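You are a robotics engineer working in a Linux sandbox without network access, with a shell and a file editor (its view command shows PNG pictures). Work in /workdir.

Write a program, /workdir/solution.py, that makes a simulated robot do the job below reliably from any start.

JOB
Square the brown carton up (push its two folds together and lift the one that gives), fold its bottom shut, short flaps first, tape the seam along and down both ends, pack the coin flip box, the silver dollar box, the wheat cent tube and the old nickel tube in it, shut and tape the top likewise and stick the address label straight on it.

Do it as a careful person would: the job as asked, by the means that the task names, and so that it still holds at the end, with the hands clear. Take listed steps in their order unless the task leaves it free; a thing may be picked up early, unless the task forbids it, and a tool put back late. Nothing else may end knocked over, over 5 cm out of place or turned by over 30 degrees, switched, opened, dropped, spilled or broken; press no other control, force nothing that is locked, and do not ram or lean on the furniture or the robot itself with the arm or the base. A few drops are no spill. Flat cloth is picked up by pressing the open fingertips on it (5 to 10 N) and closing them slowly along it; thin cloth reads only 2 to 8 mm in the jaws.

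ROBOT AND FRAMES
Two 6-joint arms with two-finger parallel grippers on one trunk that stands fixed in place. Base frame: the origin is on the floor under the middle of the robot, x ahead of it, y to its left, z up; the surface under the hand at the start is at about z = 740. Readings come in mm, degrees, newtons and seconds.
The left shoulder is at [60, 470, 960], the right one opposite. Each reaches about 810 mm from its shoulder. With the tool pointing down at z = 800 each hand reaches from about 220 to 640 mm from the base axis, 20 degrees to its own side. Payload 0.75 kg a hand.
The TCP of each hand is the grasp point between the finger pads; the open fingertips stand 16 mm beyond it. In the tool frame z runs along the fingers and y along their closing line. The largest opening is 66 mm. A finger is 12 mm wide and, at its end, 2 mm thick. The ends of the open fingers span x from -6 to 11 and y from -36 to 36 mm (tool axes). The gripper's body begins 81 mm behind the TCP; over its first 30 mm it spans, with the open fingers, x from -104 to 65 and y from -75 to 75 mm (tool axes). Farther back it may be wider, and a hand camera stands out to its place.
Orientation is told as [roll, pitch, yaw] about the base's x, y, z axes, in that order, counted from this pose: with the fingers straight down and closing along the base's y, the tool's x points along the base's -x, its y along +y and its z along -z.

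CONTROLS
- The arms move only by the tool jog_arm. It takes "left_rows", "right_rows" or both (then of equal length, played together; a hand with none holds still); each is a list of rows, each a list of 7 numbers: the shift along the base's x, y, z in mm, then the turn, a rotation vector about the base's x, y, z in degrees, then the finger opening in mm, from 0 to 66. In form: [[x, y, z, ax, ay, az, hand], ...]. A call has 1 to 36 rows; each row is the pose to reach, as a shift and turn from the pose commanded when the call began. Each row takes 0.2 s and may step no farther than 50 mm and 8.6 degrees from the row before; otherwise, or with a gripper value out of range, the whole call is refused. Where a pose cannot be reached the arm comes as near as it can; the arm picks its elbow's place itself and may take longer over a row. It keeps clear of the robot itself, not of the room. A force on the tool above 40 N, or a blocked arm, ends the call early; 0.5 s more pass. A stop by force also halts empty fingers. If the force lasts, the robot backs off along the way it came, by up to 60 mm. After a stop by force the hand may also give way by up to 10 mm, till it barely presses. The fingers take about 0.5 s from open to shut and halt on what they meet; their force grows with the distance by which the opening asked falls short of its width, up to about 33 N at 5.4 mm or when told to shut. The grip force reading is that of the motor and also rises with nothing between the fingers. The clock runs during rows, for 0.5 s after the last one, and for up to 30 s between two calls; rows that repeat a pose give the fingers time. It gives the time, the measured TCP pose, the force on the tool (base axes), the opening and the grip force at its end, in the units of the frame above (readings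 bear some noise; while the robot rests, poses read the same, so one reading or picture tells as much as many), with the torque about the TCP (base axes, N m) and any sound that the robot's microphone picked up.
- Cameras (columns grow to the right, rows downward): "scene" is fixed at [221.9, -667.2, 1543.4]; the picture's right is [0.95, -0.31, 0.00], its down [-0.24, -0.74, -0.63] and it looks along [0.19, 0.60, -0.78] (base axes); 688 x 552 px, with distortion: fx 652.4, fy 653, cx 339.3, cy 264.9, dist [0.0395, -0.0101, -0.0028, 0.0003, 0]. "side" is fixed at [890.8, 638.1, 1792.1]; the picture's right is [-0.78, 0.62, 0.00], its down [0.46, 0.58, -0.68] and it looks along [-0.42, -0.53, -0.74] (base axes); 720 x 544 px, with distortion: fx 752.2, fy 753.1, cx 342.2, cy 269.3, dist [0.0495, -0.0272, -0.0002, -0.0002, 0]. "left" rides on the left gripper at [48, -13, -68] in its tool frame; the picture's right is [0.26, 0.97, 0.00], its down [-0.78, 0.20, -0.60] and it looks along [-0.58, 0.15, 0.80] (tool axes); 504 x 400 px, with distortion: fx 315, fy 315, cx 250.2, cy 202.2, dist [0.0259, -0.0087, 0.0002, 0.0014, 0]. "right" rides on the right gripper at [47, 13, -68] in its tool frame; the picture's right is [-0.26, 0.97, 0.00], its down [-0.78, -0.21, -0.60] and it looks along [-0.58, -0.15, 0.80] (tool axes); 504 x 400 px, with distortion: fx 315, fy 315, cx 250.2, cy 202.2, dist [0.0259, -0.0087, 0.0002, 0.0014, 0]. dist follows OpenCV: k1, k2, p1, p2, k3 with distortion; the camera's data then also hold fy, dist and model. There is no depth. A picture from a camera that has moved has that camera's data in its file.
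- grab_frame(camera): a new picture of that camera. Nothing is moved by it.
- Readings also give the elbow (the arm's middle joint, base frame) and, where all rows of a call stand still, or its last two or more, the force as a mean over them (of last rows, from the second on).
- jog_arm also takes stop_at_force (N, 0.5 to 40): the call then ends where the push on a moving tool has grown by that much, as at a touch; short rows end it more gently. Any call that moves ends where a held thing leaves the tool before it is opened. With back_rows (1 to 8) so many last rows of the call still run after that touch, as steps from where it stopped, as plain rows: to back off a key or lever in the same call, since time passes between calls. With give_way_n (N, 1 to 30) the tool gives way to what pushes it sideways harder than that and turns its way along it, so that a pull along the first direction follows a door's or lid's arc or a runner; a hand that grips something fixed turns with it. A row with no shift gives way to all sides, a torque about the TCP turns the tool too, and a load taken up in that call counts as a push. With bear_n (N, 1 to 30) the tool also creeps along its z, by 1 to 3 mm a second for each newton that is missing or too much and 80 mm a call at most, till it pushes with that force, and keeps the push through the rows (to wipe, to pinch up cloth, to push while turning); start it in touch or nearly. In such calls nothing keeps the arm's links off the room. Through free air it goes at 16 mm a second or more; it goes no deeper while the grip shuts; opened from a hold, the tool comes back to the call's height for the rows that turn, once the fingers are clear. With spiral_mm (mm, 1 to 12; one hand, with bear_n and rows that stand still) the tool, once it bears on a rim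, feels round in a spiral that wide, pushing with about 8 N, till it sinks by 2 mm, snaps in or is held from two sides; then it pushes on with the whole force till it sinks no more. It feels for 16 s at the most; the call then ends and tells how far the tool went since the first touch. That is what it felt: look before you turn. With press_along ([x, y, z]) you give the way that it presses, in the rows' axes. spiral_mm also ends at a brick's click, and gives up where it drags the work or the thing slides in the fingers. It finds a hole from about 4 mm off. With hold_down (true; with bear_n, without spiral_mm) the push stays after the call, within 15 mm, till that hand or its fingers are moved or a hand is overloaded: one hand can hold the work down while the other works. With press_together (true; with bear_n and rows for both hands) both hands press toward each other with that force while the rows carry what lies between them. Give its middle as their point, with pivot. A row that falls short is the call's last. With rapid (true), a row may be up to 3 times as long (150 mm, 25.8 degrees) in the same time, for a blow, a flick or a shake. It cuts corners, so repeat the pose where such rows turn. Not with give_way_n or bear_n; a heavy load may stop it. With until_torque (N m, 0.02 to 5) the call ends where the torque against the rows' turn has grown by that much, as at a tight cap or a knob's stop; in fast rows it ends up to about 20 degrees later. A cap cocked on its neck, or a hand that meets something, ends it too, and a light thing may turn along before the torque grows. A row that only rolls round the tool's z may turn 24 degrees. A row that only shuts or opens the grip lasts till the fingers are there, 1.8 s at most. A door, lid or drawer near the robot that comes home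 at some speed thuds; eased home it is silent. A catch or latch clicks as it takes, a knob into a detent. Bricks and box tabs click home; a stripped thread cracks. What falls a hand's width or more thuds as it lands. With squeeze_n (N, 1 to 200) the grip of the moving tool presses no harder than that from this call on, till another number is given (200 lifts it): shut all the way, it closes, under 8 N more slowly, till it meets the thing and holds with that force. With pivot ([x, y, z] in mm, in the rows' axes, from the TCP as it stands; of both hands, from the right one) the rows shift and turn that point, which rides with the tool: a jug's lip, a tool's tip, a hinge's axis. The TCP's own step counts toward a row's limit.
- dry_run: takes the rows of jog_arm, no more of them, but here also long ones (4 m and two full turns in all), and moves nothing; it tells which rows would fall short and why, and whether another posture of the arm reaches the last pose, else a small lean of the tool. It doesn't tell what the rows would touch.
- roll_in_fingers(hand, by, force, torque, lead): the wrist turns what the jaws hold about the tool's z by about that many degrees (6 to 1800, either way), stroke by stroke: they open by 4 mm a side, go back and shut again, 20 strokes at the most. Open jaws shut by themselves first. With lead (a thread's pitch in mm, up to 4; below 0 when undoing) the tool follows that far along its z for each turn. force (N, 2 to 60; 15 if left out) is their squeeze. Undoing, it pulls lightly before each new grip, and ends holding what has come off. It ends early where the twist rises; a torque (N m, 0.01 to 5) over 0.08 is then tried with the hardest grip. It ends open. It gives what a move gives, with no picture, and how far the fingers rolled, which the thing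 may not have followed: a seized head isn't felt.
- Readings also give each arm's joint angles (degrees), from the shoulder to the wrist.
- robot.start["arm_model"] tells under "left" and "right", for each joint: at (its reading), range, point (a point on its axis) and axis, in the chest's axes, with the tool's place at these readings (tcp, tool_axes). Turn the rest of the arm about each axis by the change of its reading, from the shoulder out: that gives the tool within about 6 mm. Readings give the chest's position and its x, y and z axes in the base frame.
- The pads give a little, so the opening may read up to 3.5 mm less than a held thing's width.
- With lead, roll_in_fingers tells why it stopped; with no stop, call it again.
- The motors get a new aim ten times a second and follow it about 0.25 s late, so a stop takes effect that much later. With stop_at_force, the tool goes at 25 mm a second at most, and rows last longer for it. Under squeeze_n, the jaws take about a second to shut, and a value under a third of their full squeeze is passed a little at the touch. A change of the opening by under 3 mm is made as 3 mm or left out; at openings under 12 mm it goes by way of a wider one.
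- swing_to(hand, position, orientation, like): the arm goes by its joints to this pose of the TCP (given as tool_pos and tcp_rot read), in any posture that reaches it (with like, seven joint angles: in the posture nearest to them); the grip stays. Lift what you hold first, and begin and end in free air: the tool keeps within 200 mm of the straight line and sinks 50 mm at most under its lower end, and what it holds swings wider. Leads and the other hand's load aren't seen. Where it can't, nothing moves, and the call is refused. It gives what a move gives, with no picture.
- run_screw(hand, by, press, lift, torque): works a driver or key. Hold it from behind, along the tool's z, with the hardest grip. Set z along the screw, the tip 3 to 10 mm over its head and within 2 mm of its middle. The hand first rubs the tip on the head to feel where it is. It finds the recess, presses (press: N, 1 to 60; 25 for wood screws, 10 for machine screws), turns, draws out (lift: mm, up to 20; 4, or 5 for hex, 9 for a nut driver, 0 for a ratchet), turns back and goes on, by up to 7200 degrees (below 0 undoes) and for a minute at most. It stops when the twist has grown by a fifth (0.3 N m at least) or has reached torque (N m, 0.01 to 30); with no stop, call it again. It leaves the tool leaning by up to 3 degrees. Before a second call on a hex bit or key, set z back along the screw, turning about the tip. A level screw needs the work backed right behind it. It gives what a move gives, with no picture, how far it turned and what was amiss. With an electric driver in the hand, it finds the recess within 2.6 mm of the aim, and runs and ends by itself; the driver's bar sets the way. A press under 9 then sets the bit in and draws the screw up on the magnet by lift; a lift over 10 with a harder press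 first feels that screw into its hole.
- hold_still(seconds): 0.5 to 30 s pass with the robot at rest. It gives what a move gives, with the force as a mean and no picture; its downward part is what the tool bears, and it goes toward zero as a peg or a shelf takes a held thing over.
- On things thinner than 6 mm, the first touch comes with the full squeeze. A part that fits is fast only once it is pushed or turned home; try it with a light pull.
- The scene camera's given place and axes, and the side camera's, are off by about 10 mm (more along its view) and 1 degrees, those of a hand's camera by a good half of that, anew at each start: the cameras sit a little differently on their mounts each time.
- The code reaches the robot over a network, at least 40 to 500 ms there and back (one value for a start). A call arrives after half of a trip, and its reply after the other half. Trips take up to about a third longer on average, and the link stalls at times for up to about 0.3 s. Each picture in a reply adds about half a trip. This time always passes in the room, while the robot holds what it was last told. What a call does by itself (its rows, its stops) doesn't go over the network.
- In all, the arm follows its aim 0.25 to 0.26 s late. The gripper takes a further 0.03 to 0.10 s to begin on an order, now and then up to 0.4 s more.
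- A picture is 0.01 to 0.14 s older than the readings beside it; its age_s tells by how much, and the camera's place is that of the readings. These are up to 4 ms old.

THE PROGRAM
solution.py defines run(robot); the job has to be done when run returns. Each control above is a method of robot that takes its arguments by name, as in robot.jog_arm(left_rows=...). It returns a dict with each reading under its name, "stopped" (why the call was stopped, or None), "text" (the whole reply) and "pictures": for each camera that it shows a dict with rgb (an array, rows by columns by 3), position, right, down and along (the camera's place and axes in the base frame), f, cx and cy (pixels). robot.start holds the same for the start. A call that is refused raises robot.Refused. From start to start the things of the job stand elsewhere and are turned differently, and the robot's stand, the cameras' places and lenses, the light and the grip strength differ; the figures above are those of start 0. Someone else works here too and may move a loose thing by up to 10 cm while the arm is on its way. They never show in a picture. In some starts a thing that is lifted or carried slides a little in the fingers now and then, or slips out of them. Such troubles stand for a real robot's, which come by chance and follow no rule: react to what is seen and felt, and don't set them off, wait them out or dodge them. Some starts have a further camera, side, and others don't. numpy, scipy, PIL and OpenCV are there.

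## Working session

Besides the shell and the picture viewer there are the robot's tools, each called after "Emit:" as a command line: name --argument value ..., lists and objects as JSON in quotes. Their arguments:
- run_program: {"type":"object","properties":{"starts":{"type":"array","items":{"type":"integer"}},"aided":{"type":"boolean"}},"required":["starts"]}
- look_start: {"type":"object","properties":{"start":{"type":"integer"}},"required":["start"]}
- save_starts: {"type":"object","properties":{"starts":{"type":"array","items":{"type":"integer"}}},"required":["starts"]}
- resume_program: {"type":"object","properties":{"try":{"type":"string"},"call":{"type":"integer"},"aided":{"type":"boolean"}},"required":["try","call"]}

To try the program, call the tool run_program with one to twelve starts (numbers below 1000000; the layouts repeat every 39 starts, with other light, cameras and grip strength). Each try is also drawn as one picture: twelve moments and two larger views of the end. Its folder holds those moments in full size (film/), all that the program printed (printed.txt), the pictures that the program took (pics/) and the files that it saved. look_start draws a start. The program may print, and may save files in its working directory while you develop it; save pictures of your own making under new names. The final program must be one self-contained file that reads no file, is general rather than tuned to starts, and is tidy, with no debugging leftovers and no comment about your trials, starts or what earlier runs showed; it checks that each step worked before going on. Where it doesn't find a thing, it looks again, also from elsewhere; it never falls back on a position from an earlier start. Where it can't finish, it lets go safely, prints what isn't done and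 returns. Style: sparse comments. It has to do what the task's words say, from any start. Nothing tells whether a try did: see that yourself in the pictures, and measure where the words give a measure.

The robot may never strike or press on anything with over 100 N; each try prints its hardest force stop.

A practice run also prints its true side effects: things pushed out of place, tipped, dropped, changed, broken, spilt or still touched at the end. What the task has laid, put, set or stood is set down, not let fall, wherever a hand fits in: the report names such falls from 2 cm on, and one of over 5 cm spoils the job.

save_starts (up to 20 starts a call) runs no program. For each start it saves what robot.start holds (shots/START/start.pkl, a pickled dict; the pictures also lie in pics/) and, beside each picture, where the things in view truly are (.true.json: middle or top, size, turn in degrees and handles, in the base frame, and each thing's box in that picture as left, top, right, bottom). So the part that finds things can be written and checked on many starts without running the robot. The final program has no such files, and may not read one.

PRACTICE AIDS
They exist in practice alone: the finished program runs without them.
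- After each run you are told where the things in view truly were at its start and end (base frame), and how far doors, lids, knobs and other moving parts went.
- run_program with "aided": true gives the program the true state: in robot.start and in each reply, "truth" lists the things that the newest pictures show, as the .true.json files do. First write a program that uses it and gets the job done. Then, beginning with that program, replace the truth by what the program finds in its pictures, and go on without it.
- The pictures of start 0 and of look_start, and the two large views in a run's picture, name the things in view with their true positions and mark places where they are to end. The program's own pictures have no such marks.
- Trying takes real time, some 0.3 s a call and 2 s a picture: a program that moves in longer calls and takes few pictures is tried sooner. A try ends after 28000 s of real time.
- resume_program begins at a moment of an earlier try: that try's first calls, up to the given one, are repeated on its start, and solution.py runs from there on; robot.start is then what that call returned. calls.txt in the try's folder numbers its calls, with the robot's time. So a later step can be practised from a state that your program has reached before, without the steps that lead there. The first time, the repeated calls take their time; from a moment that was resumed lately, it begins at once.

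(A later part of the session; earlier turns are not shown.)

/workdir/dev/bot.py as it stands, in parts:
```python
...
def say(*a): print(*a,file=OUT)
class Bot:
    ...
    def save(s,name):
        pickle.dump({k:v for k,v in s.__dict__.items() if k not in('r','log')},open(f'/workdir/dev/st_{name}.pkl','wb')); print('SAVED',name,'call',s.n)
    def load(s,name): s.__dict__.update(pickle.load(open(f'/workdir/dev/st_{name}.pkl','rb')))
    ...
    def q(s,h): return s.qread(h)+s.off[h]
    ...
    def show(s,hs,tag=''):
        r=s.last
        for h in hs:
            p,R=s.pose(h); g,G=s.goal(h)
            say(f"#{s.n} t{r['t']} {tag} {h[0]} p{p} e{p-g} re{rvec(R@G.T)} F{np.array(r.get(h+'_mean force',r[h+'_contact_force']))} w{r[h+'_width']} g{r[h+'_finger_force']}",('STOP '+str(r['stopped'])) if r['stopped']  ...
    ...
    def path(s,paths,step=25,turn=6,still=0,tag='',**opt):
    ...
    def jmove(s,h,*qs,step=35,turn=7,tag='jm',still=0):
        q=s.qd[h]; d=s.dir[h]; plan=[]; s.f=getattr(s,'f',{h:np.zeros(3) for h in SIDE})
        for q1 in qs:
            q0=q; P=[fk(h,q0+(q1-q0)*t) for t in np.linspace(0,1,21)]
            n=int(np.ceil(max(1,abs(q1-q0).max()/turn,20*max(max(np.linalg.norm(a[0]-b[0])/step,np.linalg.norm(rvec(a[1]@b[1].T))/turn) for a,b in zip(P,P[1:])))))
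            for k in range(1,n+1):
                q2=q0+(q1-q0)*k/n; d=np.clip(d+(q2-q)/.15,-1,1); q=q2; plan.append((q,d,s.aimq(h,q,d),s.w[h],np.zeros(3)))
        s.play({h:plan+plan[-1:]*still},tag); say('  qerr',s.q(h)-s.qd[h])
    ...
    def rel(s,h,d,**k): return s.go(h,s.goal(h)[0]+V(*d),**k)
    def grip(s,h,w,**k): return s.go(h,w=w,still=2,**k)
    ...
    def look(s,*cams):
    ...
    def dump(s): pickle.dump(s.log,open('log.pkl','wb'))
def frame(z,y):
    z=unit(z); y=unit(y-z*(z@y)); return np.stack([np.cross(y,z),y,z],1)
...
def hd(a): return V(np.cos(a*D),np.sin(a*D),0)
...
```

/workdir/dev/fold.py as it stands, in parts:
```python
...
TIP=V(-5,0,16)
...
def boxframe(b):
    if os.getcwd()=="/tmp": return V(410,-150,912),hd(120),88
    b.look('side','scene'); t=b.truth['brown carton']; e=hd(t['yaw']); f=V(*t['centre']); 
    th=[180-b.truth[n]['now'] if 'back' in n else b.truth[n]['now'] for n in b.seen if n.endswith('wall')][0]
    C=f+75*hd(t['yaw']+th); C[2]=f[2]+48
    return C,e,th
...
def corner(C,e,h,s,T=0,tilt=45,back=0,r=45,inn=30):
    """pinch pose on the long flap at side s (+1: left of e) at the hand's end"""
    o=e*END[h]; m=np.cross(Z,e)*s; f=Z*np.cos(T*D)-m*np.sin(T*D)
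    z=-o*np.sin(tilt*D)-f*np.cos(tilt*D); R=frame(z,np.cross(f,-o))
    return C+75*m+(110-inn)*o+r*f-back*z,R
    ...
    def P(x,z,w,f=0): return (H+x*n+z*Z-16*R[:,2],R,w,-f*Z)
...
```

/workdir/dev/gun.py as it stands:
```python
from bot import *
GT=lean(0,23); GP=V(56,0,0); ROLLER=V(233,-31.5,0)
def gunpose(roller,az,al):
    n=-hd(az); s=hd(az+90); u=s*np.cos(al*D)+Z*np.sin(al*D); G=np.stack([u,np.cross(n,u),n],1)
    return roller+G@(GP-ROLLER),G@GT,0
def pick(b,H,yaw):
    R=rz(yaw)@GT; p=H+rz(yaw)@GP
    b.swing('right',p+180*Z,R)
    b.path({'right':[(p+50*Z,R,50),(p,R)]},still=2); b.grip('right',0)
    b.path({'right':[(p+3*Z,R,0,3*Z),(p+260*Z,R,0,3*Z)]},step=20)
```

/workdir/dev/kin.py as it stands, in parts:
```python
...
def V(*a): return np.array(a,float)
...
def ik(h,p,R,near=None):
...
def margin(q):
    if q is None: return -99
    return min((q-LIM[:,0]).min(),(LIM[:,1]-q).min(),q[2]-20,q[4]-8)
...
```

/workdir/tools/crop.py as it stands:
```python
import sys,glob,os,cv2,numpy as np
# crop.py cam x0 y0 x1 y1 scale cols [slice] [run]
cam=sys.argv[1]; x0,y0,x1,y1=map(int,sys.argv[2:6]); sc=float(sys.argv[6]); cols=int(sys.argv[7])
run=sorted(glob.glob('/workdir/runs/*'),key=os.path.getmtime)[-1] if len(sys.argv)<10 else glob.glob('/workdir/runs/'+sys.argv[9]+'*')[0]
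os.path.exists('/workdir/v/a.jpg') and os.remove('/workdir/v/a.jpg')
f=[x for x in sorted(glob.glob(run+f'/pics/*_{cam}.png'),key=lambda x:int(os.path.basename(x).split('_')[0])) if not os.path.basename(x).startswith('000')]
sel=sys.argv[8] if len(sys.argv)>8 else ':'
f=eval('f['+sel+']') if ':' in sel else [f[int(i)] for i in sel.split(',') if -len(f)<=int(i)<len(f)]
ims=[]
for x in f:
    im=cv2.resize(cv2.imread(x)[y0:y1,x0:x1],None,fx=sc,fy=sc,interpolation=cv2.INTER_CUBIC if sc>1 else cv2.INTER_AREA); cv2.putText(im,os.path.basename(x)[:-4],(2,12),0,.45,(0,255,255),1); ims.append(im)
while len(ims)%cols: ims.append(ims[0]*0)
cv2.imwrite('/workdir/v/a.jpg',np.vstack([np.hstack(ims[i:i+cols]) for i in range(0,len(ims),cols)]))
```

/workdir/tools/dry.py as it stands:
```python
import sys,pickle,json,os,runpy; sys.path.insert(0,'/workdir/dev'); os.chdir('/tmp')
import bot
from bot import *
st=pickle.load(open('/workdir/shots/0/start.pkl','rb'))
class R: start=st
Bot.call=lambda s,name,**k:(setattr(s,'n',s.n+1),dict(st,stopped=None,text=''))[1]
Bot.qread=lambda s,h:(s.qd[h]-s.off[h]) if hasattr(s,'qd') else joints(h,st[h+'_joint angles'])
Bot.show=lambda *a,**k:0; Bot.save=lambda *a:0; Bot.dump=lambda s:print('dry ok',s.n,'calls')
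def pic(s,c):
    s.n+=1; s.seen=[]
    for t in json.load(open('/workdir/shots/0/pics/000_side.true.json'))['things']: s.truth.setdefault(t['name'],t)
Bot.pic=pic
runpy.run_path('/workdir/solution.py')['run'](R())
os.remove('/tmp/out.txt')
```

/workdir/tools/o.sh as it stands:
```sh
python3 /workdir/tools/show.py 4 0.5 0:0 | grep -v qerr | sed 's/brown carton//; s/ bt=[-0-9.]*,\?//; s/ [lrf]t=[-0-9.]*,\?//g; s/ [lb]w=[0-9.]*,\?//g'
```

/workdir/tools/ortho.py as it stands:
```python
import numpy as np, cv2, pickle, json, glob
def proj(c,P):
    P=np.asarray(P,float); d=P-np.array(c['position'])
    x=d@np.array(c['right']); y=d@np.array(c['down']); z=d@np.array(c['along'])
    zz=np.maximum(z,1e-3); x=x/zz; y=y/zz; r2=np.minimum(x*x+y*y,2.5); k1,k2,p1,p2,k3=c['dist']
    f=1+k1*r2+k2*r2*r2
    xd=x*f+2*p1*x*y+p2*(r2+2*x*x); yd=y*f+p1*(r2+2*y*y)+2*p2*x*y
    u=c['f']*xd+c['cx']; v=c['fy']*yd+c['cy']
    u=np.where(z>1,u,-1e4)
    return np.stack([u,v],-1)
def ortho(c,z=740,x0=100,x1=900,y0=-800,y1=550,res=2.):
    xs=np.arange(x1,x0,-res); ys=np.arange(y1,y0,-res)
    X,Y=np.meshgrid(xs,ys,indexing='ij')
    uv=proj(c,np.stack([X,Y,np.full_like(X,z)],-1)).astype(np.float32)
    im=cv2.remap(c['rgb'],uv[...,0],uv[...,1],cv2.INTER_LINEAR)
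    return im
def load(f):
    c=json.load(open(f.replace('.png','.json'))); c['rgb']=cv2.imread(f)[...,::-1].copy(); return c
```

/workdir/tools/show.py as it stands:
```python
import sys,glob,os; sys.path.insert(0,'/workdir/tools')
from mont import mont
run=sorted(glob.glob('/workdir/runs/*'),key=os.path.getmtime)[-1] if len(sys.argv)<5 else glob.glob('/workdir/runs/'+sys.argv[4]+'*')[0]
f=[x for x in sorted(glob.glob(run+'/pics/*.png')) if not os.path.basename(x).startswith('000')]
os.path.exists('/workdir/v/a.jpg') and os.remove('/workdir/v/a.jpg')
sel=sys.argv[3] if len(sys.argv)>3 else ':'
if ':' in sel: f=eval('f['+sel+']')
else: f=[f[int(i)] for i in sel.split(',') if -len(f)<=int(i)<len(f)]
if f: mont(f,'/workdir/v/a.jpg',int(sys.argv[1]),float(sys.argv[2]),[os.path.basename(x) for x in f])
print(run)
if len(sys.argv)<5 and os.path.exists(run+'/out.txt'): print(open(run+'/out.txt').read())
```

```bash
cd /workdir; sh tools/o.sh; python3 tools/crop.py side 160 40 480 340 1 5 2,3,8,9,10,11,12,13,14,15
```

```text
/workdir/runs/041_start0
#127 t158.1  r p[352.4 -47.4 892.4] e[-0.8 -0.5 -3.4] re[-0.7  0.   0.1] F[1.6 1.  5. ] w59.8 g0.7 
#128 LOOK [476, -50, 864] y147 t90, bb=-2, fb=-1, lb=66, rb=131, rw=87
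#129 t162.8  r p[347.9 -46.  888.3] e[0. 0. 0.] re[0. 0. 0.] F[-0.9 -0.7  3.2] w19.7 g3.9 STOP stopped in row 6 (right hand): the held thing left the tool; the commanded pose is now the measured one
#130 LOOK [474, -48, 864] y147 t90, bb=-1, fb=-1, lb=66, rb=155, rw=87
#133 LOOK [470, -42, 864] y146 t90, bb=-1, fb=-1, lb=66, rb=109, rw=87
#135 t180.6  r p[ 517.3 -150.   900.1] e[0.9 0.3 4.4] re[ 0.8 -0.1 -0.4] F[1.7 1.3 5.4] w59.5 g0.0 
#136 LOOK [470, -42, 864] y146 t90, bb=-1, fb=-1, lb=122, rb=94
#137 t185.8  r p[ 521.6 -152.2  898.3] e[ 3.6 -0.8  2.6] re[ 0.7 -0.3 -0. ] F[-0.2 -0.5  3. ] w20.1 g4.0 
#138 LOOK [472, -42, 864] y146 t90, bb=-1, fb=-1, lb=146, rb=94
#141 LOOK [476, -45, 864] y146 t90, bb=-1, fb=-1, lb=94, rb=94, rw=87
#144 LOOK [476, -45, 864] y146 t90, bb=-1, fb=-1, lb=94, rb=94, rw=87
pinch 2.4
#151 t213.0  r p[ 421.6 -171.5  980.3] e[ 3.3 -2.3  7.4] re[ 0.7 -0.1 -0.5] F[-6.4 -8.2  0.8] w0.0 g25.9 
#151 t213.0  l p[409.9   3.  974.3] e[3.  1.3 0.3] re[-0.1  0.   0.5] F[0.3 7.6 3.4] w3.1 g33.1 
#152 LOOK [484, -35, 864] y151 t89, bb=14, fb=5, lb=89, rb=94, rw=87
#153 t215.4  r p[ 444.2 -167.3  957. ] e[ 4.3 -8.6  3.6] re[-0.   0.1 -0.6] F[ -7.8 -10.6   2.2] w0.0 g25.7 
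#153 t215.4  l p[423.5  14.  973.2] e[16.6 12.3 -0.8] re[-0.2  0.3  2.5] F[0.9 7.8 3.2] w3.4 g32.7 
#154 LOOK [498, -22, 863] y154 t86, bb=11, fb=8, lb=89, rb=94, rw=87
#155 t217.8  r p[ 463.1 -171.1  928.9] e[ 3.7 -9.2  2.8] re[-0.1  0.3 -0.6] F[-5.4 -7.5  3. ] w0.0 g25.6 
#155 t217.8  l p[430.   19.6 972.9] e[23.1 17.8 -1.1] re[-0.2  0.4  3.7] F[2.1 6.2 2.9] w3.7 g33.3 
#156 LOOK [506, -13, 862] y156 t88, bb=2, fb=6, lb=88, rb=94, rw=89
#157 t220.9  l p[407.1 -16.8 952.9] e[24.7 17.8 -2.9] re[-0.6 -0.1  3.6] F[2.8 6.  8.8] w3.4 g32.9 
#158 LOOK [504, -10, 865] y156 t89, bb=2, fb=50, lb=88, rb=94, rw=91
#159 t223.5  l p[382.8 -42.9 941.1] e[13.6 11.3 -0.5] re[ 0.9 -0.1  1.6] F[1.5 0.6 5.5] w49.0 g3.7 
#160 LOOK [483, -6, 864] y169 t90, bb=4, fb=53, lb=89, rb=94, rw=87
#161 t226.1  l p[366.8 -58.  929.9] e[0.3 0.1 1.3] re[ 0.6 -0.9 -0.7] F[ 0.3 -1.4  9.3] w51.0 g0.2 
#162 LOOK [484, -3, 864] y169 t90, bb=3, fb=90, lb=90, rb=94, rw=87
#164 t229.3  l p[366.9 -57.8 929.1] e[0.4 0.3 0.5] re[ 1.9 -1.6 -1.7] F[-1.3  1.2 19.9] w51.3 g1.0 
#165 LOOK [484, -1, 864] y169 t90, bb=1, fb=90, lb=90, rb=94, rw=87
```

View /workdir/v/a.jpg

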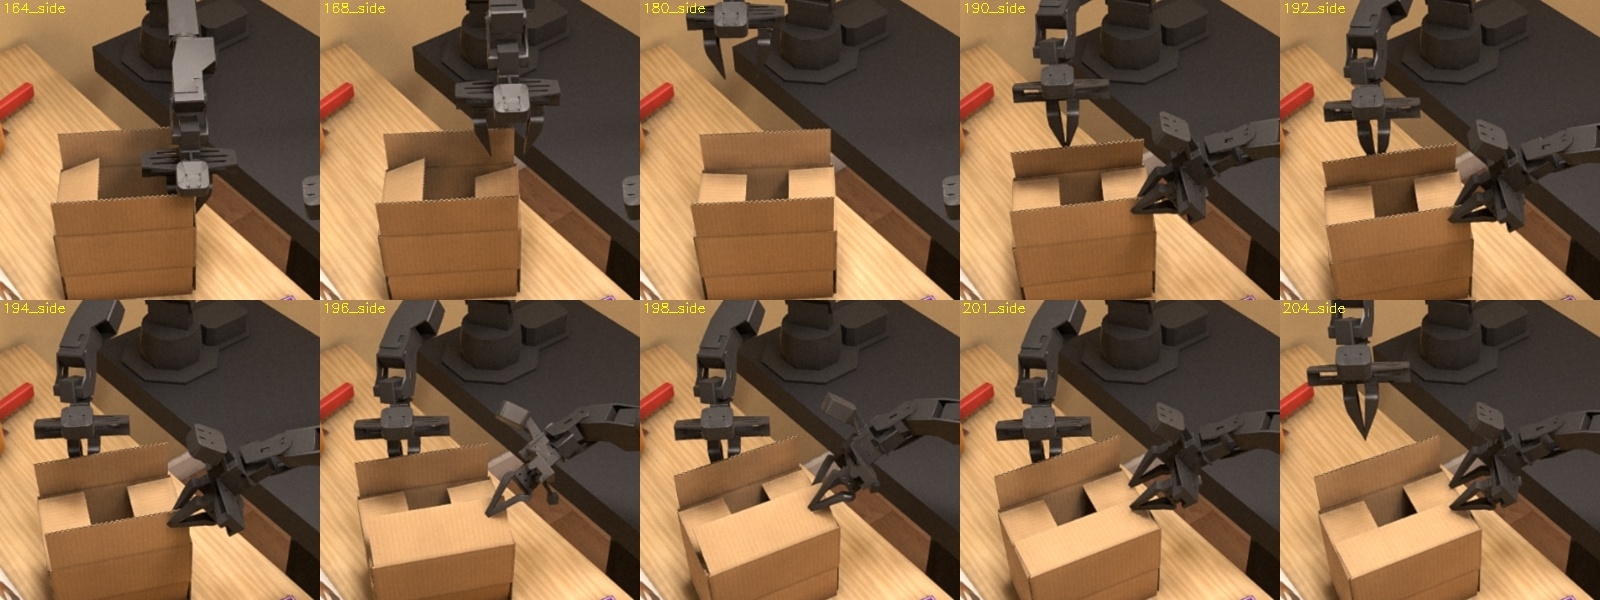

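```bash
cd /workdir; cat >> dev/fold.py <<'E'
def longR(b,C,e,M=450,r=62,Tsw=32,a=-35,sg=1):
    m=np.cross(Z,e); H=C+75*m+a*e; n=-m
    def f(T): return Z*np.cos(T*D)+n*np.sin(T*D)
    def pin(T,r,w=0,F=V(0,0,0)): return (H+r*f(T),frame(-f(T),sg*f(T+90)),w,F)
    def F(T): h=.15*np.cos(T*D); return M/(r-16)*(h*n-Z)/(np.sin(T*D)+h*np.cos(T*D))
    def tip(T,tl,w):
        R=frame(-f(tl),sg*f(tl+90)); return (H+(r-16)*f(T)-1.75*f(T+90)-R@V(0,-sg*w/2,16),R,w,F(T))
    def rep(T): b.show(['right'],f'T{T}'); b.look('side')
    p,R=pin(0,105)[:2]; say(ik('right',p,R),ik('right',*pin(Tsw,r)[:2])); b.jmove('right',ik('right',p+20*Z,R)); b.path({'right':[(p,R,30),pin(0,r,30)]},still=1); b.grip('right',0)
    for T in(8,16,24,32):
        b.path({'right':[pin(t,r,0,-4*Z+(F(Tsw)+4*Z)*np.clip((t-Tsw+20)/20,0,1)) for t in(T-4,T)]},still=2); rep(T); say(round(b.last['right_torque']@e,2))
    b.path({'right':[tip(Tsw+3*i,Tsw-2*i,w) for i,w in((1,13),(2,16),(3,20))]},still=2); rep(Tsw+9)
    b.path({'right':[tip(Tsw+9+5*i,Tsw-6-4*i,w) for i,w in((1,25),(2,30),(3,35),(4,40))]},still=2); rep(Tsw+29)
    b.path({'right':[tip(T,max(0,8-2*i),40) for i,T in enumerate(range(65,91,5))]+[tip(90,0,16)]},still=2); rep(90)
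def longL(b,C,e,tilt=55,M=400):
    m=np.cross(Z,e); k=dict(tilt=tilt,r=62,inn=35); h='left'
    p,R=corner(C,e,h,-1,back=70,**k); b.jmove(h,ik(h,p+20*Z,R)); b.path({h:[(p,R,30),(*corner(C,e,h,-1,**k),30)]},still=1); b.grip(h,0); say('pinch',b.last[h+'_width'])
    g=lambda T:Z*np.cos(T*D)+m*np.sin(T*D); rt=62-16*np.cos(tilt*D)-7*np.sin(tilt*D); at=75-16*np.sin(tilt*D)+7*np.cos(tilt*D)
    def F(T): return -M/rt/np.sin(T*D)*Z
    def tip(T,tl,w):
        R=corner(C,e,h,-1,tl,**k)[1]; sg=np.sign(R[:,1]@g(tl+90))
        return (C-75*m+at*e+rt*g(T)-1.75*g(T+90)-R@V(7,-sg*w/2,16),R,w,F(T))
    Tsw=55
    b.path({h:[(*corner(C,e,h,-1,t,**k),0,-3*Z+(F(Tsw)+3*Z)*np.clip((t-Tsw+20)/20,0,1)) for t in range(5,Tsw+1,5)]},still=2); b.show([h]); b.look('side')
    b.path({h:[tip(Tsw+1*i,Tsw-5*i,w) for i,w in((1,13),(2,18),(3,24),(4,30),(5,36),(6,42),(7,48))]},still=2); b.show([h]); b.look('side')
    b.path({h:[tip(65+5*i,max(0,15-4*i),50) for i in range(6)]},still=2); b.show([h]); b.look('side')
    p,R=tip(90,0,50)[:2]; b.path({h:[(p,R,50,-18*Z)]},still=1); b.rel('right',(0,0,100)); b.show([h]); b.look('side')
E
cat > solution.py <<'E'
import sys; sys.path.insert(0,'/workdir/dev')
from fold import *
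def run(robot):
    b=Bot(robot,0); b.load('i'); b.last=robot.start; b.verbose=False
    C,e=V(432,-106,912),hd(146)
    longR(b,C,e,sg=-1); C,e,th=boxframe(b)
    if os.getcwd()=='/tmp': C,e=V(432,-112,912),hd(147)
    longL(b,C,e); b.pic('scene')
    b.save('j'); b.dump()
E
sed -i 's/^os.remove.*/print(*[l for l in open("\/tmp\/out.txt") if l[0]=="["][:6]); os.remove("\/tmp\/out.txt")/' tools/dry.py; python3 tools/dry.py; python3 -c "
import sys; sys.path.insert(0,'dev')
from kin import *
import os; os.chdir('/tmp')
from bot import *
e=hd(146); m=np.cross(Z,e); print(frame(-Z,m)[:,0]@e)"; rm -f /tmp/out.txt
```

```text
-0.9999999999999999Traceback (most recent call last):
  File "/workdir/tools/dry.py", line 13, in <module>
    runpy.run_path('/workdir/solution.py')['run'](R())
    ~~~~~~~~~~~~~~~~~~~~~~~~~~~~~~~~~~~~~~~~~~~~~^^^^^
  File "/workdir/solution.py", line 6, in run
    longR(b,C,e,sg=-1); C,e,th=boxframe(b)
    ~~~~~^^^^^^^^^^^^^
  File "/workdir/dev/fold.py", line 80, in longR
    b.path({'right':[pin(t,r,0,-4*Z+(F(Tsw)+4*Z)*np.clip((t-Tsw+20)/20,0,1)) for t in(T-4,T)]},still=2); rep(T); say(round(b.last['right_torque']@e,2))
    ~~~~~~^^^^^^^^^^^^^^^^^^^^^^^^^^^^^^^^^^^^^^^^^^^^^^^^^^^^^^^^^^^^^^^^^^^^^^^^^^^^^^^^^^^^^^^^^^^^^
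  File "/workdir/dev/bot.py", line 54, in path
    if margin(q2)<0: raise RuntimeError(f'unreachable {h} {p} {torpy(R)} {q2}')
                     ^^^^^^^^^^^^^^^^^^^^^^^^^^^^^^^^^^^^^^^^^^^^^^^^^^^^^^^^^^
RuntimeError: unreachable right [ 435.4 -163.6  966.7] [ 28.   0. 146.] [  41.9   56.    21.4   -8.5  129.5 -107.9]
```

```bash
cd /workdir; cat > /tmp/scan.py <<'E'
import sys,os; sys.path.insert(0,'/workdir/dev'); os.chdir('/tmp')
from fold import *
from gun import *
def mg(h,poses): return min(margin(ik(h,p[0],p[1])) for p in poses)
def shortp(C,e):
    o=[]
    for s in(1,-1):
        H=C+110*s*e-4*Z; n=-s*e; f=lambda T:Z*np.cos(T*D)+n*np.sin(T*D); far=-np.cross(Z,e)
        o.append(mg('right',[(H+10*far+r*f(T),frame(-f(T),-s*f(T+90))) for T,r in((0,95),(0,60),(25,60),(45,60))]))
    return o
def gunp(C,e,az):
    # travel along e
    a=az-90; P=[]
    for s,z,al in((-124,-55,-55),(-124,0,-55),(-110,14,-100),(0,14,-100),(110,14,-100),(124,0,-150),(124,-55,-150)):
        P.append(gunpose(C+s*e+z*Z,a,al))
    return [margin(ik('right',p[0],p[1])) for p in P]
for z in(912,842):
  for c in((400,-150),(380,-130),(430,-170),(440,-120)):
    for az in(110,125,140,155):
        C=V(*c,z); e=hd(az)
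        L=[mg('left',[corner(C,e,'left',s,T,tilt=50,r=62,inn=35) for T in range(0,61,10)]) for s in(1,-1)]
        print(z,c,az,'short',np.round(shortp(C,e)),'long',np.round(L),'gun',np.round(gunp(C,e,az)))
E
python3 /tmp/scan.py; rm -f /tmp/out.txt
```

```text
912 (400, -150) 110 short [24. 27.] long [13.  8.] gun [33. 29. 16. 33. 46. 19. 16.]
912 (400, -150) 125 short [33. 38.] long [10. 13.] gun [42. 41. -1. 12. 29. 38. 34.]
912 (400, -150) 140 short [37. 34.] long [-3. 20.] gun [43. 48. 16. -0. 10. 54. 47.]
912 (400, -150) 155 short [28. 25.] long [-99 -99] gun [28. 31. 34. 20.  2. 46. 46.]
912 (380, -130) 110 short [21. 25.] long [10.  6.] gun [31. 26. 21. 38. 49. 11. 10.]
912 (380, -130) 125 short [32. 35.] long [ 7. 10.] gun [40. 39. -0. 17. 33. 35. 30.]
912 (380, -130) 140 short [36. 35.] long [-7. 19.] gun [46. 50. 11. -3. 15. 50. 44.]
912 (380, -130) 155 short [30. 28.] long [-2.  8.] gun [32. 35. 30. 15. -1. 48. 51.]
912 (430, -170) 110 short [22. 29.] long [18. 11.] gun [35. 32.  9. 27. 41. 24. 20.]
912 (430, -170) 125 short [33. 35.] long [15. 18.] gun [44. 44.  2.  6. 23. 42. 37.]
912 (430, -170) 140 short [35. 30.] long [ 2. 12.] gun [38. 42. 21.  4.  4. 51. 50.]
912 (430, -170) 155 short [24. 14.] long [-99 -99] gun [21. 23. 38. 25.  8. 42. 41.]
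912 (440, -120) 110 short [-99.  20.] long [14.  4.] gun [ 28.  24.  15.  31.  43. -99. -99.]
912 (440, -120) 125 short [ 3. 27.] long [11. 13.] gun [38. 37. -1. 11. 26. 32. 28.]
912 (440, -120) 140 short [26.  4.] long [ 0. 16.] gun [36. 40. 15.  1.  7. 49. 43.]
912 (440, -120) 155 short [ 20. -99.] long [-0.  8.] gun [17. 17. 32. 19.  3. 40. 45.]
842 (400, -150) 110 short [31. 30.] long [ 3. -0.] gun [40. 35. 15. 31. 43. 15.  9.]
842 (400, -150) 125 short [37. 33.] long [1. 3.] gun [45. 42.  0. 12. 27. 32. 26.]
842 (400, -150) 140 short [33. 36.] long [-2. 13.] gun [35. 41. 15.  1. 10. 46. 38.]
842 (400, -150) 155 short [30. 32.] long [ -1. -99.] gun [22. 27. 31. 18.  2. 45. 45.]
842 (380, -130) 110 short [30. 29.] long [-1. -4.] gun [35. 33. 20. 35. 46.  9.  4.]
842 (380, -130) 125 short [35. 32.] long [-3. -1.] gun [44. 41.  1. 16. 31. 29. 22.]
842 (380, -130) 140 short [34. 35.] long [-2. 12.] gun [38. 45. 11. -0. 14. 43. 35.]
842 (380, -130) 155 short [31. 33.] long [10.  2.] gun [25. 30. 27. 14.  0. 50. 45.]
842 (430, -170) 110 short [31. 29.] long [8. 3.] gun [42. 36.  9. 25. 38. 19. 13.]
842 (430, -170) 125 short [34. 32.] long [6. 8.] gun [43. 44.  2.  6. 22. 35. 28.]
842 (430, -170) 140 short [31. 34.] long [-4.  6.] gun [31. 36. 19.  4.  4. 48. 40.]
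842 (430, -170) 155 short [28. 28.] long [-99 -99] gun [15. 20. 35. 24.  8. 41. 40.]
842 (440, -120) 110 short [ 4. 20.] long [ 4. -3.] gun [37. 30. 14. 29. 40. -2. -6.]
842 (440, -120) 125 short [25. 24.] long [2. 3.] gun [40. 38. -2. 10. 24. 26. 21.]
842 (440, -120) 140 short [24. 25.] long [-6.  8.] gun [29. 35. 13. -0.  6. 42. 34.]
842 (440, -120) 155 short [20.  5.] long [-1.  2.] gun [12. 16. 29. 18.  3. 46. 45.]
```

```bash
cd /workdir; cat >> dev/fold.py <<'E'
def long1(b,C,e,tilt=50,M=400,Tsw=50):
    m=np.cross(Z,e); k=dict(tilt=tilt,r=60,inn=30); h='left'
    p,R=corner(C,e,h,1,back=70,**k); b.jmove(h,ik(h,p+20*Z,R)); b.path({h:[(p,R,30),(*corner(C,e,h,1,**k),30)]},still=1); b.grip(h,0); say('pinch',b.last[h+'_width'])
    b.path({h:[(*corner(C,e,h,1,t,**k),0,-5*Z) for t in range(5,Tsw+1,5)]},still=2); b.show([h]); b.look('side')
    RR=frame(-m*np.sin(20*D)-Z*np.cos(20*D),np.cross(Z,-m)); f=lambda T:Z*np.cos(T*D)-m*np.sin(T*D)
    def push(T,k=1,r=50,a=-45): return (C+75*m+a*e+r*f(T)-1.75*f(T+90)-RR@TIP,RR,0,-k*M/r/np.sin(T*D)*Z)
    b.grip('right',0); b.jmove('right',ik('right',push(Tsw)[0]+90*Z,RR)); b.path({'right':[push(Tsw-10,0),push(Tsw,.5),push(Tsw+2)]},still=2); b.show(['right']); b.look('side')
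    b.path({h:[(*corner(C,e,h,1,Tsw,**k),25)]*3+[(*corner(C,e,h,1,Tsw,back=70,**k),25)]}); b.look('side')
    b.path({'right':[push(T) for T in range(Tsw+5,91,5)]},still=2); b.show(['right']); b.look('side')
E
cat > solution.py <<'E'
import sys; sys.path.insert(0,'/workdir/dev')
from fold import *
def run(robot):
    b=Bot(robot,0); b.load('i'); b.last=robot.start; b.verbose=False
    C,e=V(432,-106,912),hd(146); m=np.cross(Z,e); G=frame(-Z,m); P=C+75*m+55*Z
    b.path({'right':[(P+70*Z,G,40),(P,G,40)]}); b.grip('right',0)
    C,e=V(425,-160,912),hd(122); m=np.cross(Z,e); G2=frame(-Z,m); P2=C+75*m+55*Z
    b.path({'right':[(P+10*Z,G,0,.9*Z),(P2+10*Z,G2,0,.9*Z),(P2,G2,0)]},step=10,turn=4,still=1); b.grip('right',40); b.path({'right':[(P2+80*Z,G2),(V(340,-300,1060),G2)]})
    if os.getcwd()!='/tmp': C,e,th=boxframe(b)
    long1(b,C,e)
    if os.getcwd()!='/tmp': C,e,th=boxframe(b)
    longL(b,C,e,tilt=50); b.pic('scene')
    b.save('j'); b.dump()
E
python3 tools/dry.py
```

```text
dry ok 175 calls
```

Emit:
resume_program --try "041_start0" --call 144 --aided true

```text
start 0: the program ran to its end; ended at 254 s after 35 calls; force stops 0; side effects: swap carton back bottom is still touched; swap carton front bottom is still touched; picture: runs/042_start0/film.png
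truly, at the start (base frame, mm): brown carton middle [442.0, -169.0, 742.0], turned -94.0 degrees; coin flip box middle [390.0, 138.0, 768.0], turned -101.0 degrees; brown carton inside top [400.0, -166.0, 818.0], turned -94.0 degrees; silver dollar box middle [300.0, 156.0, 761.0], turned -101.0 degrees; wheat cent tube middle [376.0, 288.0, 762.0], turned -101.0 degrees; old nickel tube middle [364.0, 229.0, 762.0], turned -101.0 degrees; address label middle [564.0, 96.0, 815.0], turned -111.0 degrees; goods board middle [360.0, 207.0, 744.0], turned -101.0 degrees; brown carton left bottom flap middle [362.0, -129.0, 748.0], turned to 0.0 degrees (shut 90.0, open 0.0); brown carton front bottom flap middle [356.0, -164.0, 742.0], turned to 0.0 degrees (shut 90.0, open 0.0); brown carton left wall middle [444.0, -134.0, 748.0], turned to 2.0 degrees (shut 90.0, open 0.0); brown carton back bottom flap middle [347.0, -313.0, 751.0], turned to 0.0 degrees (shut 90.0, open 0.0); brown carton back wall middle [433.0, -319.0, 751.0], turned to 178.0 degrees (shut 90.0, open 0.0); label feeder middle [588.0, 87.0, 777.0], turned -111.0 degrees; brown carton left top flap middle [526.0, -139.0, 748.0], turned to 0.0 degrees (shut 90.0, open 0.0); brown carton right bottom flap middle [348.0, -349.0, 744.0], turned to -0.0 degrees (shut 90.0, open 0.0)
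truly, at the end (base frame, mm): brown carton middle [490.0, -118.0, 864.0], turned 122.0 degrees; coin flip box middle [390.0, 140.0, 768.0], turned -102.0 degrees; brown carton inside top [425.0, -158.0, 906.0], turned 122.0 degrees; silver dollar box middle [300.0, 156.0, 761.0], turned -101.0 degrees; wheat cent tube middle [376.0, 288.0, 762.0], turned -101.0 degrees; old nickel tube middle [364.0, 229.0, 762.0], turned -101.0 degrees; address label middle [564.0, 96.0, 815.0], turned -111.0 degrees; brown carton right bottom flap middle [383.0, -93.0, 905.0], turned to 94.1 degrees (shut 90.0, open 0.0); brown carton right wall middle [364.0, -60.0, 864.0], turned to 87.4 degrees (shut 90.0, open 0.0); brown carton front bottom flap middle [458.0, -138.0, 912.0], turned to 90.3 degrees (shut 90.0, open 0.0); brown carton back bottom flap middle [388.0, -173.0, 912.0], turned to 90.4 degrees (shut 90.0, open 0.0); brown carton back wall middle [356.0, -193.0, 864.0], turned to 92.6 degrees (shut 90.0, open 0.0); brown carton left bottom flap middle [463.0, -217.0, 908.0], turned to 90.9 degrees (shut 90.0, open 0.0); brown carton right top flap middle [365.0, -60.0, 781.0], turned to -0.0 degrees (shut 90.0, open 0.0); brown carton front top flap middle [491.0, -117.0, 778.0], turned to -1.4 degrees (shut 90.0, open 0.0); brown carton left wall middle [482.0, -251.0, 864.0], turned to 87.4 degrees (shut 90.0, open 0.0)
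truly, parts that move: brown carton left bottom flap turns from 90 (shut) to 0 (open) degrees: 0 at the start, 0 to 146.2 on the way, 90.9 at the end; brown carton front bottom flap turns from 90 (shut) to 0 (open) degrees: 0 at the start, -1.4 to 90.3 on the way, 90.3 at the end; brown carton left wall turns from 90 (shut) to 0 (open) degrees: 2 at the start, 2 to 88.3 on the way, 87.4 at the end; brown carton back bottom flap turns from 90 (shut) to 0 (open) degrees: 0 at the start, -1.5 to 90.4 on the way, 90.4 at the end; brown carton back wall turns from 90 (shut) to 0 (open) degrees: 178 at the start, 91.7 to 178 on the way, 92.6 at the end; brown carton left top flap turns from 90 (shut) to 0 (open) degrees: 0 at the start, 0 to 0 on the way, 0 at the end; brown carton right bottom flap turns from 90 (shut) to 0 (open) degrees: -0 at the start, -0 to 155.6 on the way, 94.1 at the end; brown carton right wall turns from 90 (shut) to 0 (open) degrees: 87.3 at the start, 86.7 to 87.5 on the way, 87.4 at the end
SAVED j call 179
```

```bash
cd /workdir; sh tools/o.sh; python3 tools/crop.py side 160 20 480 320 1 5 1:
```

```text
/workdir/runs/042_start0
#151 LOOK [492, -114, 864] y123 t90, bb=0, fb=-1, lb=88, rb=94, rw=87
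pinch 2.4
#155 t223.4  l p[ 358.6 -101.7  952.8] e[-0.8 -1.   2.3] re[-0.3 -0.2 -0.3] F[-0.4 -0.3  8.3] w2.4 g33.2 
#156 LOOK [494, -115, 864] y122 t90, bb=48, fb=-1, lb=88, rb=94, rw=88
#159 t231.0  r p[ 413.  -213.2  961.8] e[0.5 2.  4.3] re[ 0.2 -0.4  0. ] F[-0.9 -0.5  4.2] w0.0 g23.7 
#160 LOOK [494, -115, 864] y122 t90, bb=50, fb=-1, lb=88, rb=94, rw=88
#162 LOOK [495, -115, 864] y122 t90, bb=50, fb=-1, lb=88, rb=94, rw=87
#163 t236.0  r p[ 422.9 -207.2  934.9] e[0.6 1.7 7.8] re[ 0.6 -0.9 -0. ] F[1.2 1.2 8.9] w0.0 g23.5 
#164 LOOK [494, -116, 864] y122 t90, bb=84, fb=-1, lb=89, rb=94, rw=87
#166 LOOK [494, -116, 864] y122 t90, bb=84, fb=-1, lb=89, rb=94, rw=87
pinch 2.4
#170 t245.5  l p[407.7 -78.6 946.7] e[-1.7 -2.2 -0.9] re[ 0.7 -0.4 -0.6] F[ 1.1 -2.2 12.7] w2.4 g32.8 
#171 LOOK [492, -116, 864] y122 t90, bb=87, fb=58, lb=89, rb=94, rw=88
#172 t248.1  l p[405.  -77.5 941.9] e[10.2  8.   0.1] re[ 0.8 -0.7  0.6] F[ 2.5 -1.7  6.9] w48.3 g2.7 
#173 LOOK [491, -117, 864] y122 t90, bb=89, fb=49, lb=90, rb=94, rw=87
#174 t250.5  l p[396.  -85.7 931.8] e[4.  1.5 2.4] re[-0.5 -0.4  0.3] F[ 0.6 -0.1 12.9] w51.3 g0.0 
#175 LOOK [491, -118, 864] y122 t90, bb=90, fb=89, lb=90, rb=94, rw=87
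#177 t253.9  l p[394.5 -86.5 931.2] e[2.4 0.7 1.8] re[-0.8  0.2  0.6] F[-0.3  1.8 22.4] w51.3 g0.0 
#178 LOOK [490, -118, 864] y122 t90, bb=90, fb=90, lb=91, rb=94, rw=87
```

View /workdir/v/a.jpg

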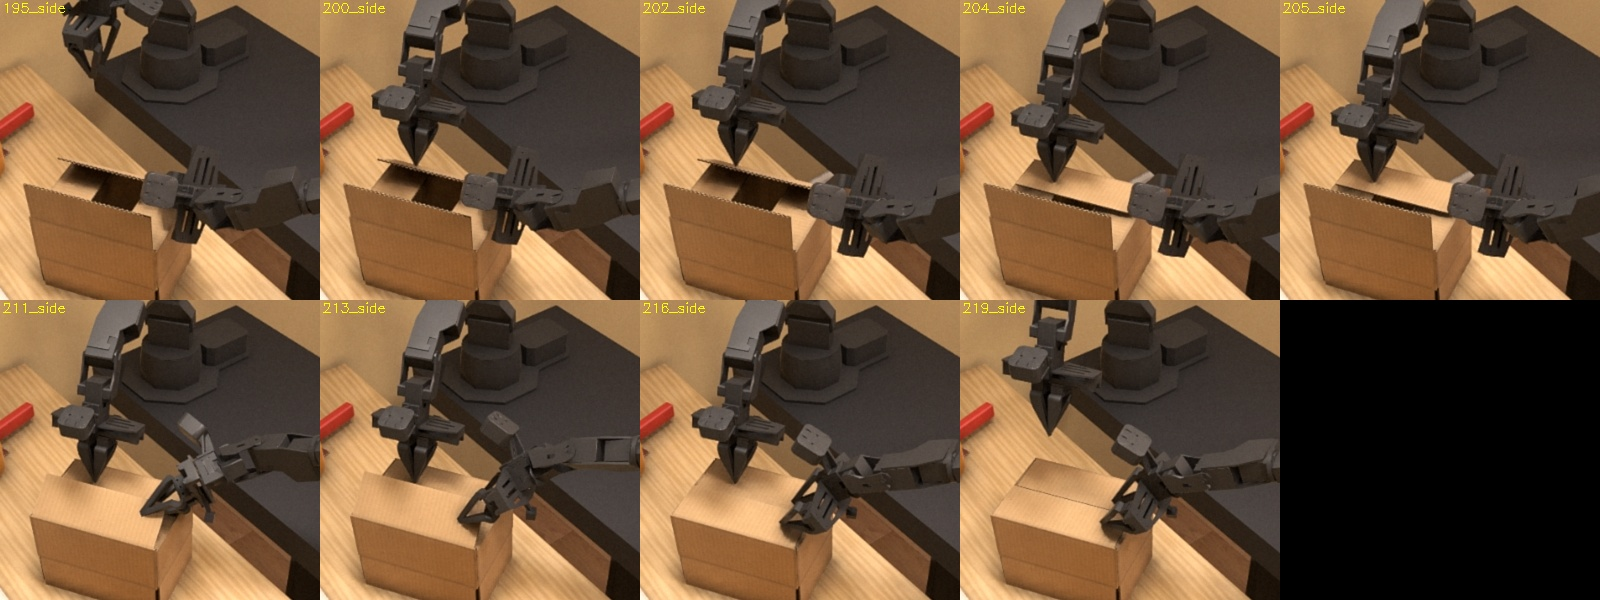

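```bash
cd /workdir; cat tools/gunview.py; for r in 022 023; do cat runs/${r}_start0/solution.py; done; ls runs/02[0-3]_start0/pics | head -80 | tr '\n' ' '
```

```text
import sys,pickle; sys.path[:0]=['/workdir/dev','/workdir/tools']
from kin import *
from ortho import *
log=[e for e in pickle.load(open('runs/016_start0/log.pkl','rb')) if e['kind']=='pic']
def truecam(e):
    c=dict(e['pic']); h=e['cam']; L=e['last']
    p0,R0=np.array(L[h+'_tool_pos']),rpy(L[h+'_tcp_rot']); p1,R1=fk(h,e['q'][h]); T=R1@R0.T
    c['position']=p1+T@(np.array(c['position'])-p0)
    for k in('right','down','along'): c[k]=T@np.array(c[k])
    return c
u=V(np.cos(16*D),np.sin(16*D),0); v=np.cross([0,0,1],u); H=V(379,-621,0)
outs=[]
for i,z,rng in((0,792,(-80,270,-50,100)),(1,792,(90,270,-50,70)),(1,742,(90,270,-50,70))):
    c=truecam(log[i]); res=.25 if i else .35
    U,W=np.meshgrid(np.arange(rng[0],rng[1],res),np.arange(rng[3],rng[2],-res))
    P=H+U[...,None]*u+W[...,None]*v+V(0,0,z); uv=proj(c,P).astype(np.float32)
    im=cv2.remap(c['rgb'],uv[...,0],uv[...,1],cv2.INTER_CUBIC)[...,::-1].copy()
    for x in range(rng[0]//20*20,rng[1],20):
        X=int((x-rng[0])/res); cv2.line(im,(X,0),(X,2000),(0,255,0),1); cv2.putText(im,str(x),(X+2,12),0,.4,(255,255,255))
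    for y in range(rng[2]//20*20,rng[3],20):
        Y=int((rng[3]-y)/res); cv2.line(im,(0,Y),(2000,Y),(0,255,0),1); cv2.putText(im,str(y),(2,Y-2),0,.4,(255,255,255))
    outs.append(im)
b=np.hstack(outs[1:]); a=np.zeros((outs[0].shape[0],b.shape[1],3),np.uint8); a[:,:outs[0].shape[1]]=outs[0]
z=cv2.resize(log[2]['pic']['rgb'][30:140,230:340,::-1],(428,428),interpolation=cv2.INTER_CUBIC); a[:428,-428:]=z
cv2.imwrite('v/a.jpg',np.vstack([a,b]))
import sys; sys.path.insert(0,'/workdir/dev')
from gun import *
def run(robot):
    b=Bot(robot,0)
    pick(b,V(379,-621,769),16); b.look('side')
    az=80; s=hd(az+90); P0=V(520,-230,752+14)
    P=gunpose(P0+40*Z,az,-75); q=ik('right',*P[:2]); say(q)
    b.jmove('right',q,still=2)
    RL=lean(-60,42)
    b.swing('left',V(420,-90,880),RL); b.path({'left':[(V(420,-110,775),RL,60),(V(420,-110,749+low(RL,60)),RL,60)]},still=1)
    b.path({'left':[(*b.goal('left'),60,-Z*15)]},still=2); b.look('side','left')
    b.save('g')
    b.path({'right':[(*gunpose(P0+8*Z,az,-75),3*Z),(*gunpose(P0,az,-75),3*Z),(*gunpose(P0,az,-75),-3*Z)]},still=2); b.look('side','left')
    for d,al in((20,-85),(50,-100),(90,-100),(130,-100),(130,-70),(130,-55),(130,-45),(140,-35)):
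        b.path({'right':[(*gunpose(P0+d*s+Z*max(0,al+50)*1.2,az,al),-3*Z)]},step=10,still=2,tag=f'{d} {al}'); b.look('side','left')
    b.rel('right',(0,0,60)); b.look('side','left','scene')
    b.dump()
import sys; sys.path.insert(0,'/workdir/dev')
from gun import *
def run(robot):
    b=Bot(robot,0); b.load('g'); b.last=robot.start
    az=80; s=hd(az+90); P0=V(520,-230,752+14)
    for z in(2,-4,-8,-12,-16):
        b.path({'right':[(*gunpose(P0+z*Z,az,-75),0*Z)]},still=2,tag=f'z{z}')
    b.look('side','left')
    for d,al in((10,-75),(30,-80),(60,-90),(100,-100)):
        b.path({'right':[(*gunpose(P0+d*s-14*Z,az,al),0*Z)]},step=5,still=2,tag=f'{d} {al}'); b.look('side','left')
    b.rel('right',(0,0,50)); b.look('side','left')
    b.dump()
runs/020_start0/pics: 000_left.json 000_left.png 000_right.json 000_right.png 000_scene.json 000_scene.png 000_side.json 000_side.png 002_side.json 002_side.png 008_side.json 008_side.png 011_side.json 011_side.png 013_side.json 013_side.png 015_side.json 015_side.png 020_side.json 020_side.png 026_side.json 026_side.png 029_side.json 029_side.png 031_side.json 031_side.png 033_side.json 033_side.png 038_side.json 038_side.png 045_side.json 045_side.png 047_side.json 047_side.png 049_side.json 049_side.png 052_side.json 052_side.png 057_side.json 057_side.png 063_side.json 063_side.png 065_side.json 065_side.png 068_side.json 068_side.png 070_side.json 070_side.png 075_side.json 075_side.png  runs/021_start0/pics: 000_left.json 000_left.png 000_right.json 000_right.png 000_scene.json 000_scene.png 000_side.json 000_side.png 006_side.json 006_side.png  runs/022_start0/pics: 000_left.json 000_left.png 000_right.json 000_right.png 000_scene.json 000_scene.png 000_side.json 000_side.png 006_side.json 006_side.png 013_side.json 013_side.png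 014_left.json 014_left.png 016_side.json 
```

```bash
cd /workdir; python3 tools/gunview.py; python3 - <<'E'
import cv2,numpy as np,glob
a=cv2.imread('/workdir/v/a.jpg'); a=cv2.resize(a,None,fx=.75,fy=.75,interpolation=cv2.INTER_AREA)
f=sorted(glob.glob('/workdir/runs/023_start0/pics/*_left.png'))
b=np.hstack([cv2.resize(cv2.imread(x),(a.shape[1]//3,int(a.shape[1]//3*.794))) for x in (f[1],f[3],f[-1])])
o=np.zeros((a.shape[0]+b.shape[0],a.shape[1],3),np.uint8); o[:a.shape[0]]=a; o[a.shape[0]:,:b.shape[1]]=b
cv2.imwrite('/workdir/v/a.jpg',o)
E
```

```text
(no output)
```

View /workdir/v/a.jpg

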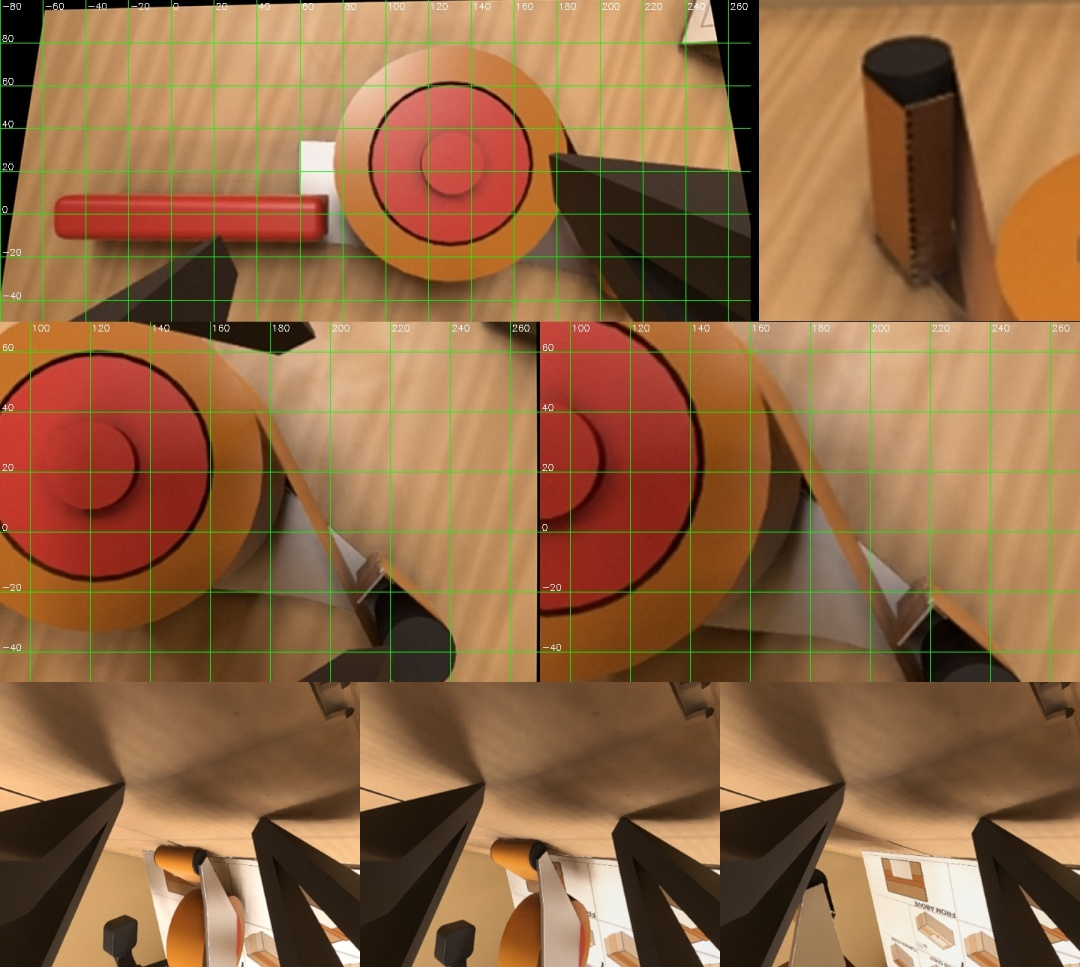

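```bash
cd /workdir; cat > solution.py <<'E'
import sys; sys.path.insert(0,'/workdir/dev')
from gun import *
def run(robot):
    b=Bot(robot,0); b.load('j'); b.last=robot.start; b.verbose=False
    C=V(423,-155.5,914); e=hd(122); a=32
    R=rz(16)@GT; p=V(379,-621,769)+rz(16)@GP
    b.jmove('right',ik('right',p+250*Z,R)); b.path({'right':[(p+50*Z,R,50),(p,R)]},still=2); b.grip('right',0)
    b.path({'right':[(p+3*Z,R,0,3*Z),(p+260*Z,R,0,3*Z)]},step=20)
    def G(s,z,al,f=V(0,0,0)): return (*gunpose(C+s*e+z*Z,a,al),3.5*Z+f)
    b.jmove('right',ik('right',*G(-175,20,-55)[:2])); b.path({'right':[G(-160,-50,-55)]},still=2); b.show(['right']); b.look('side','scene','right'); b.save('k')
    def st(P,*cams):
        b.path({'right':P},step=6,turn=3,still=2); b.show(['right']); say('  q',b.q('right')); b.look(*cams)
    st([G(-126,-50,-55),G(-126,-50,-55,4*e)],'scene')
    st([G(-126,-5,-55,4*e)],'scene')
    st([G(-112-14*np.cos(t*D),14*np.sin(t*D),-55-t/6,4*(e*np.cos(t*D)-Z*np.sin(t*D))) for t in(0,22,45,68,90)]+[G(-90,14,-70,-4*Z)],'side','scene')
    st([G(20,14,-70,-4*Z)],'side','scene','left')
    b.save('l'); b.dump()
E
python3 tools/dry.py
```

```text
dry ok 199 calls
```

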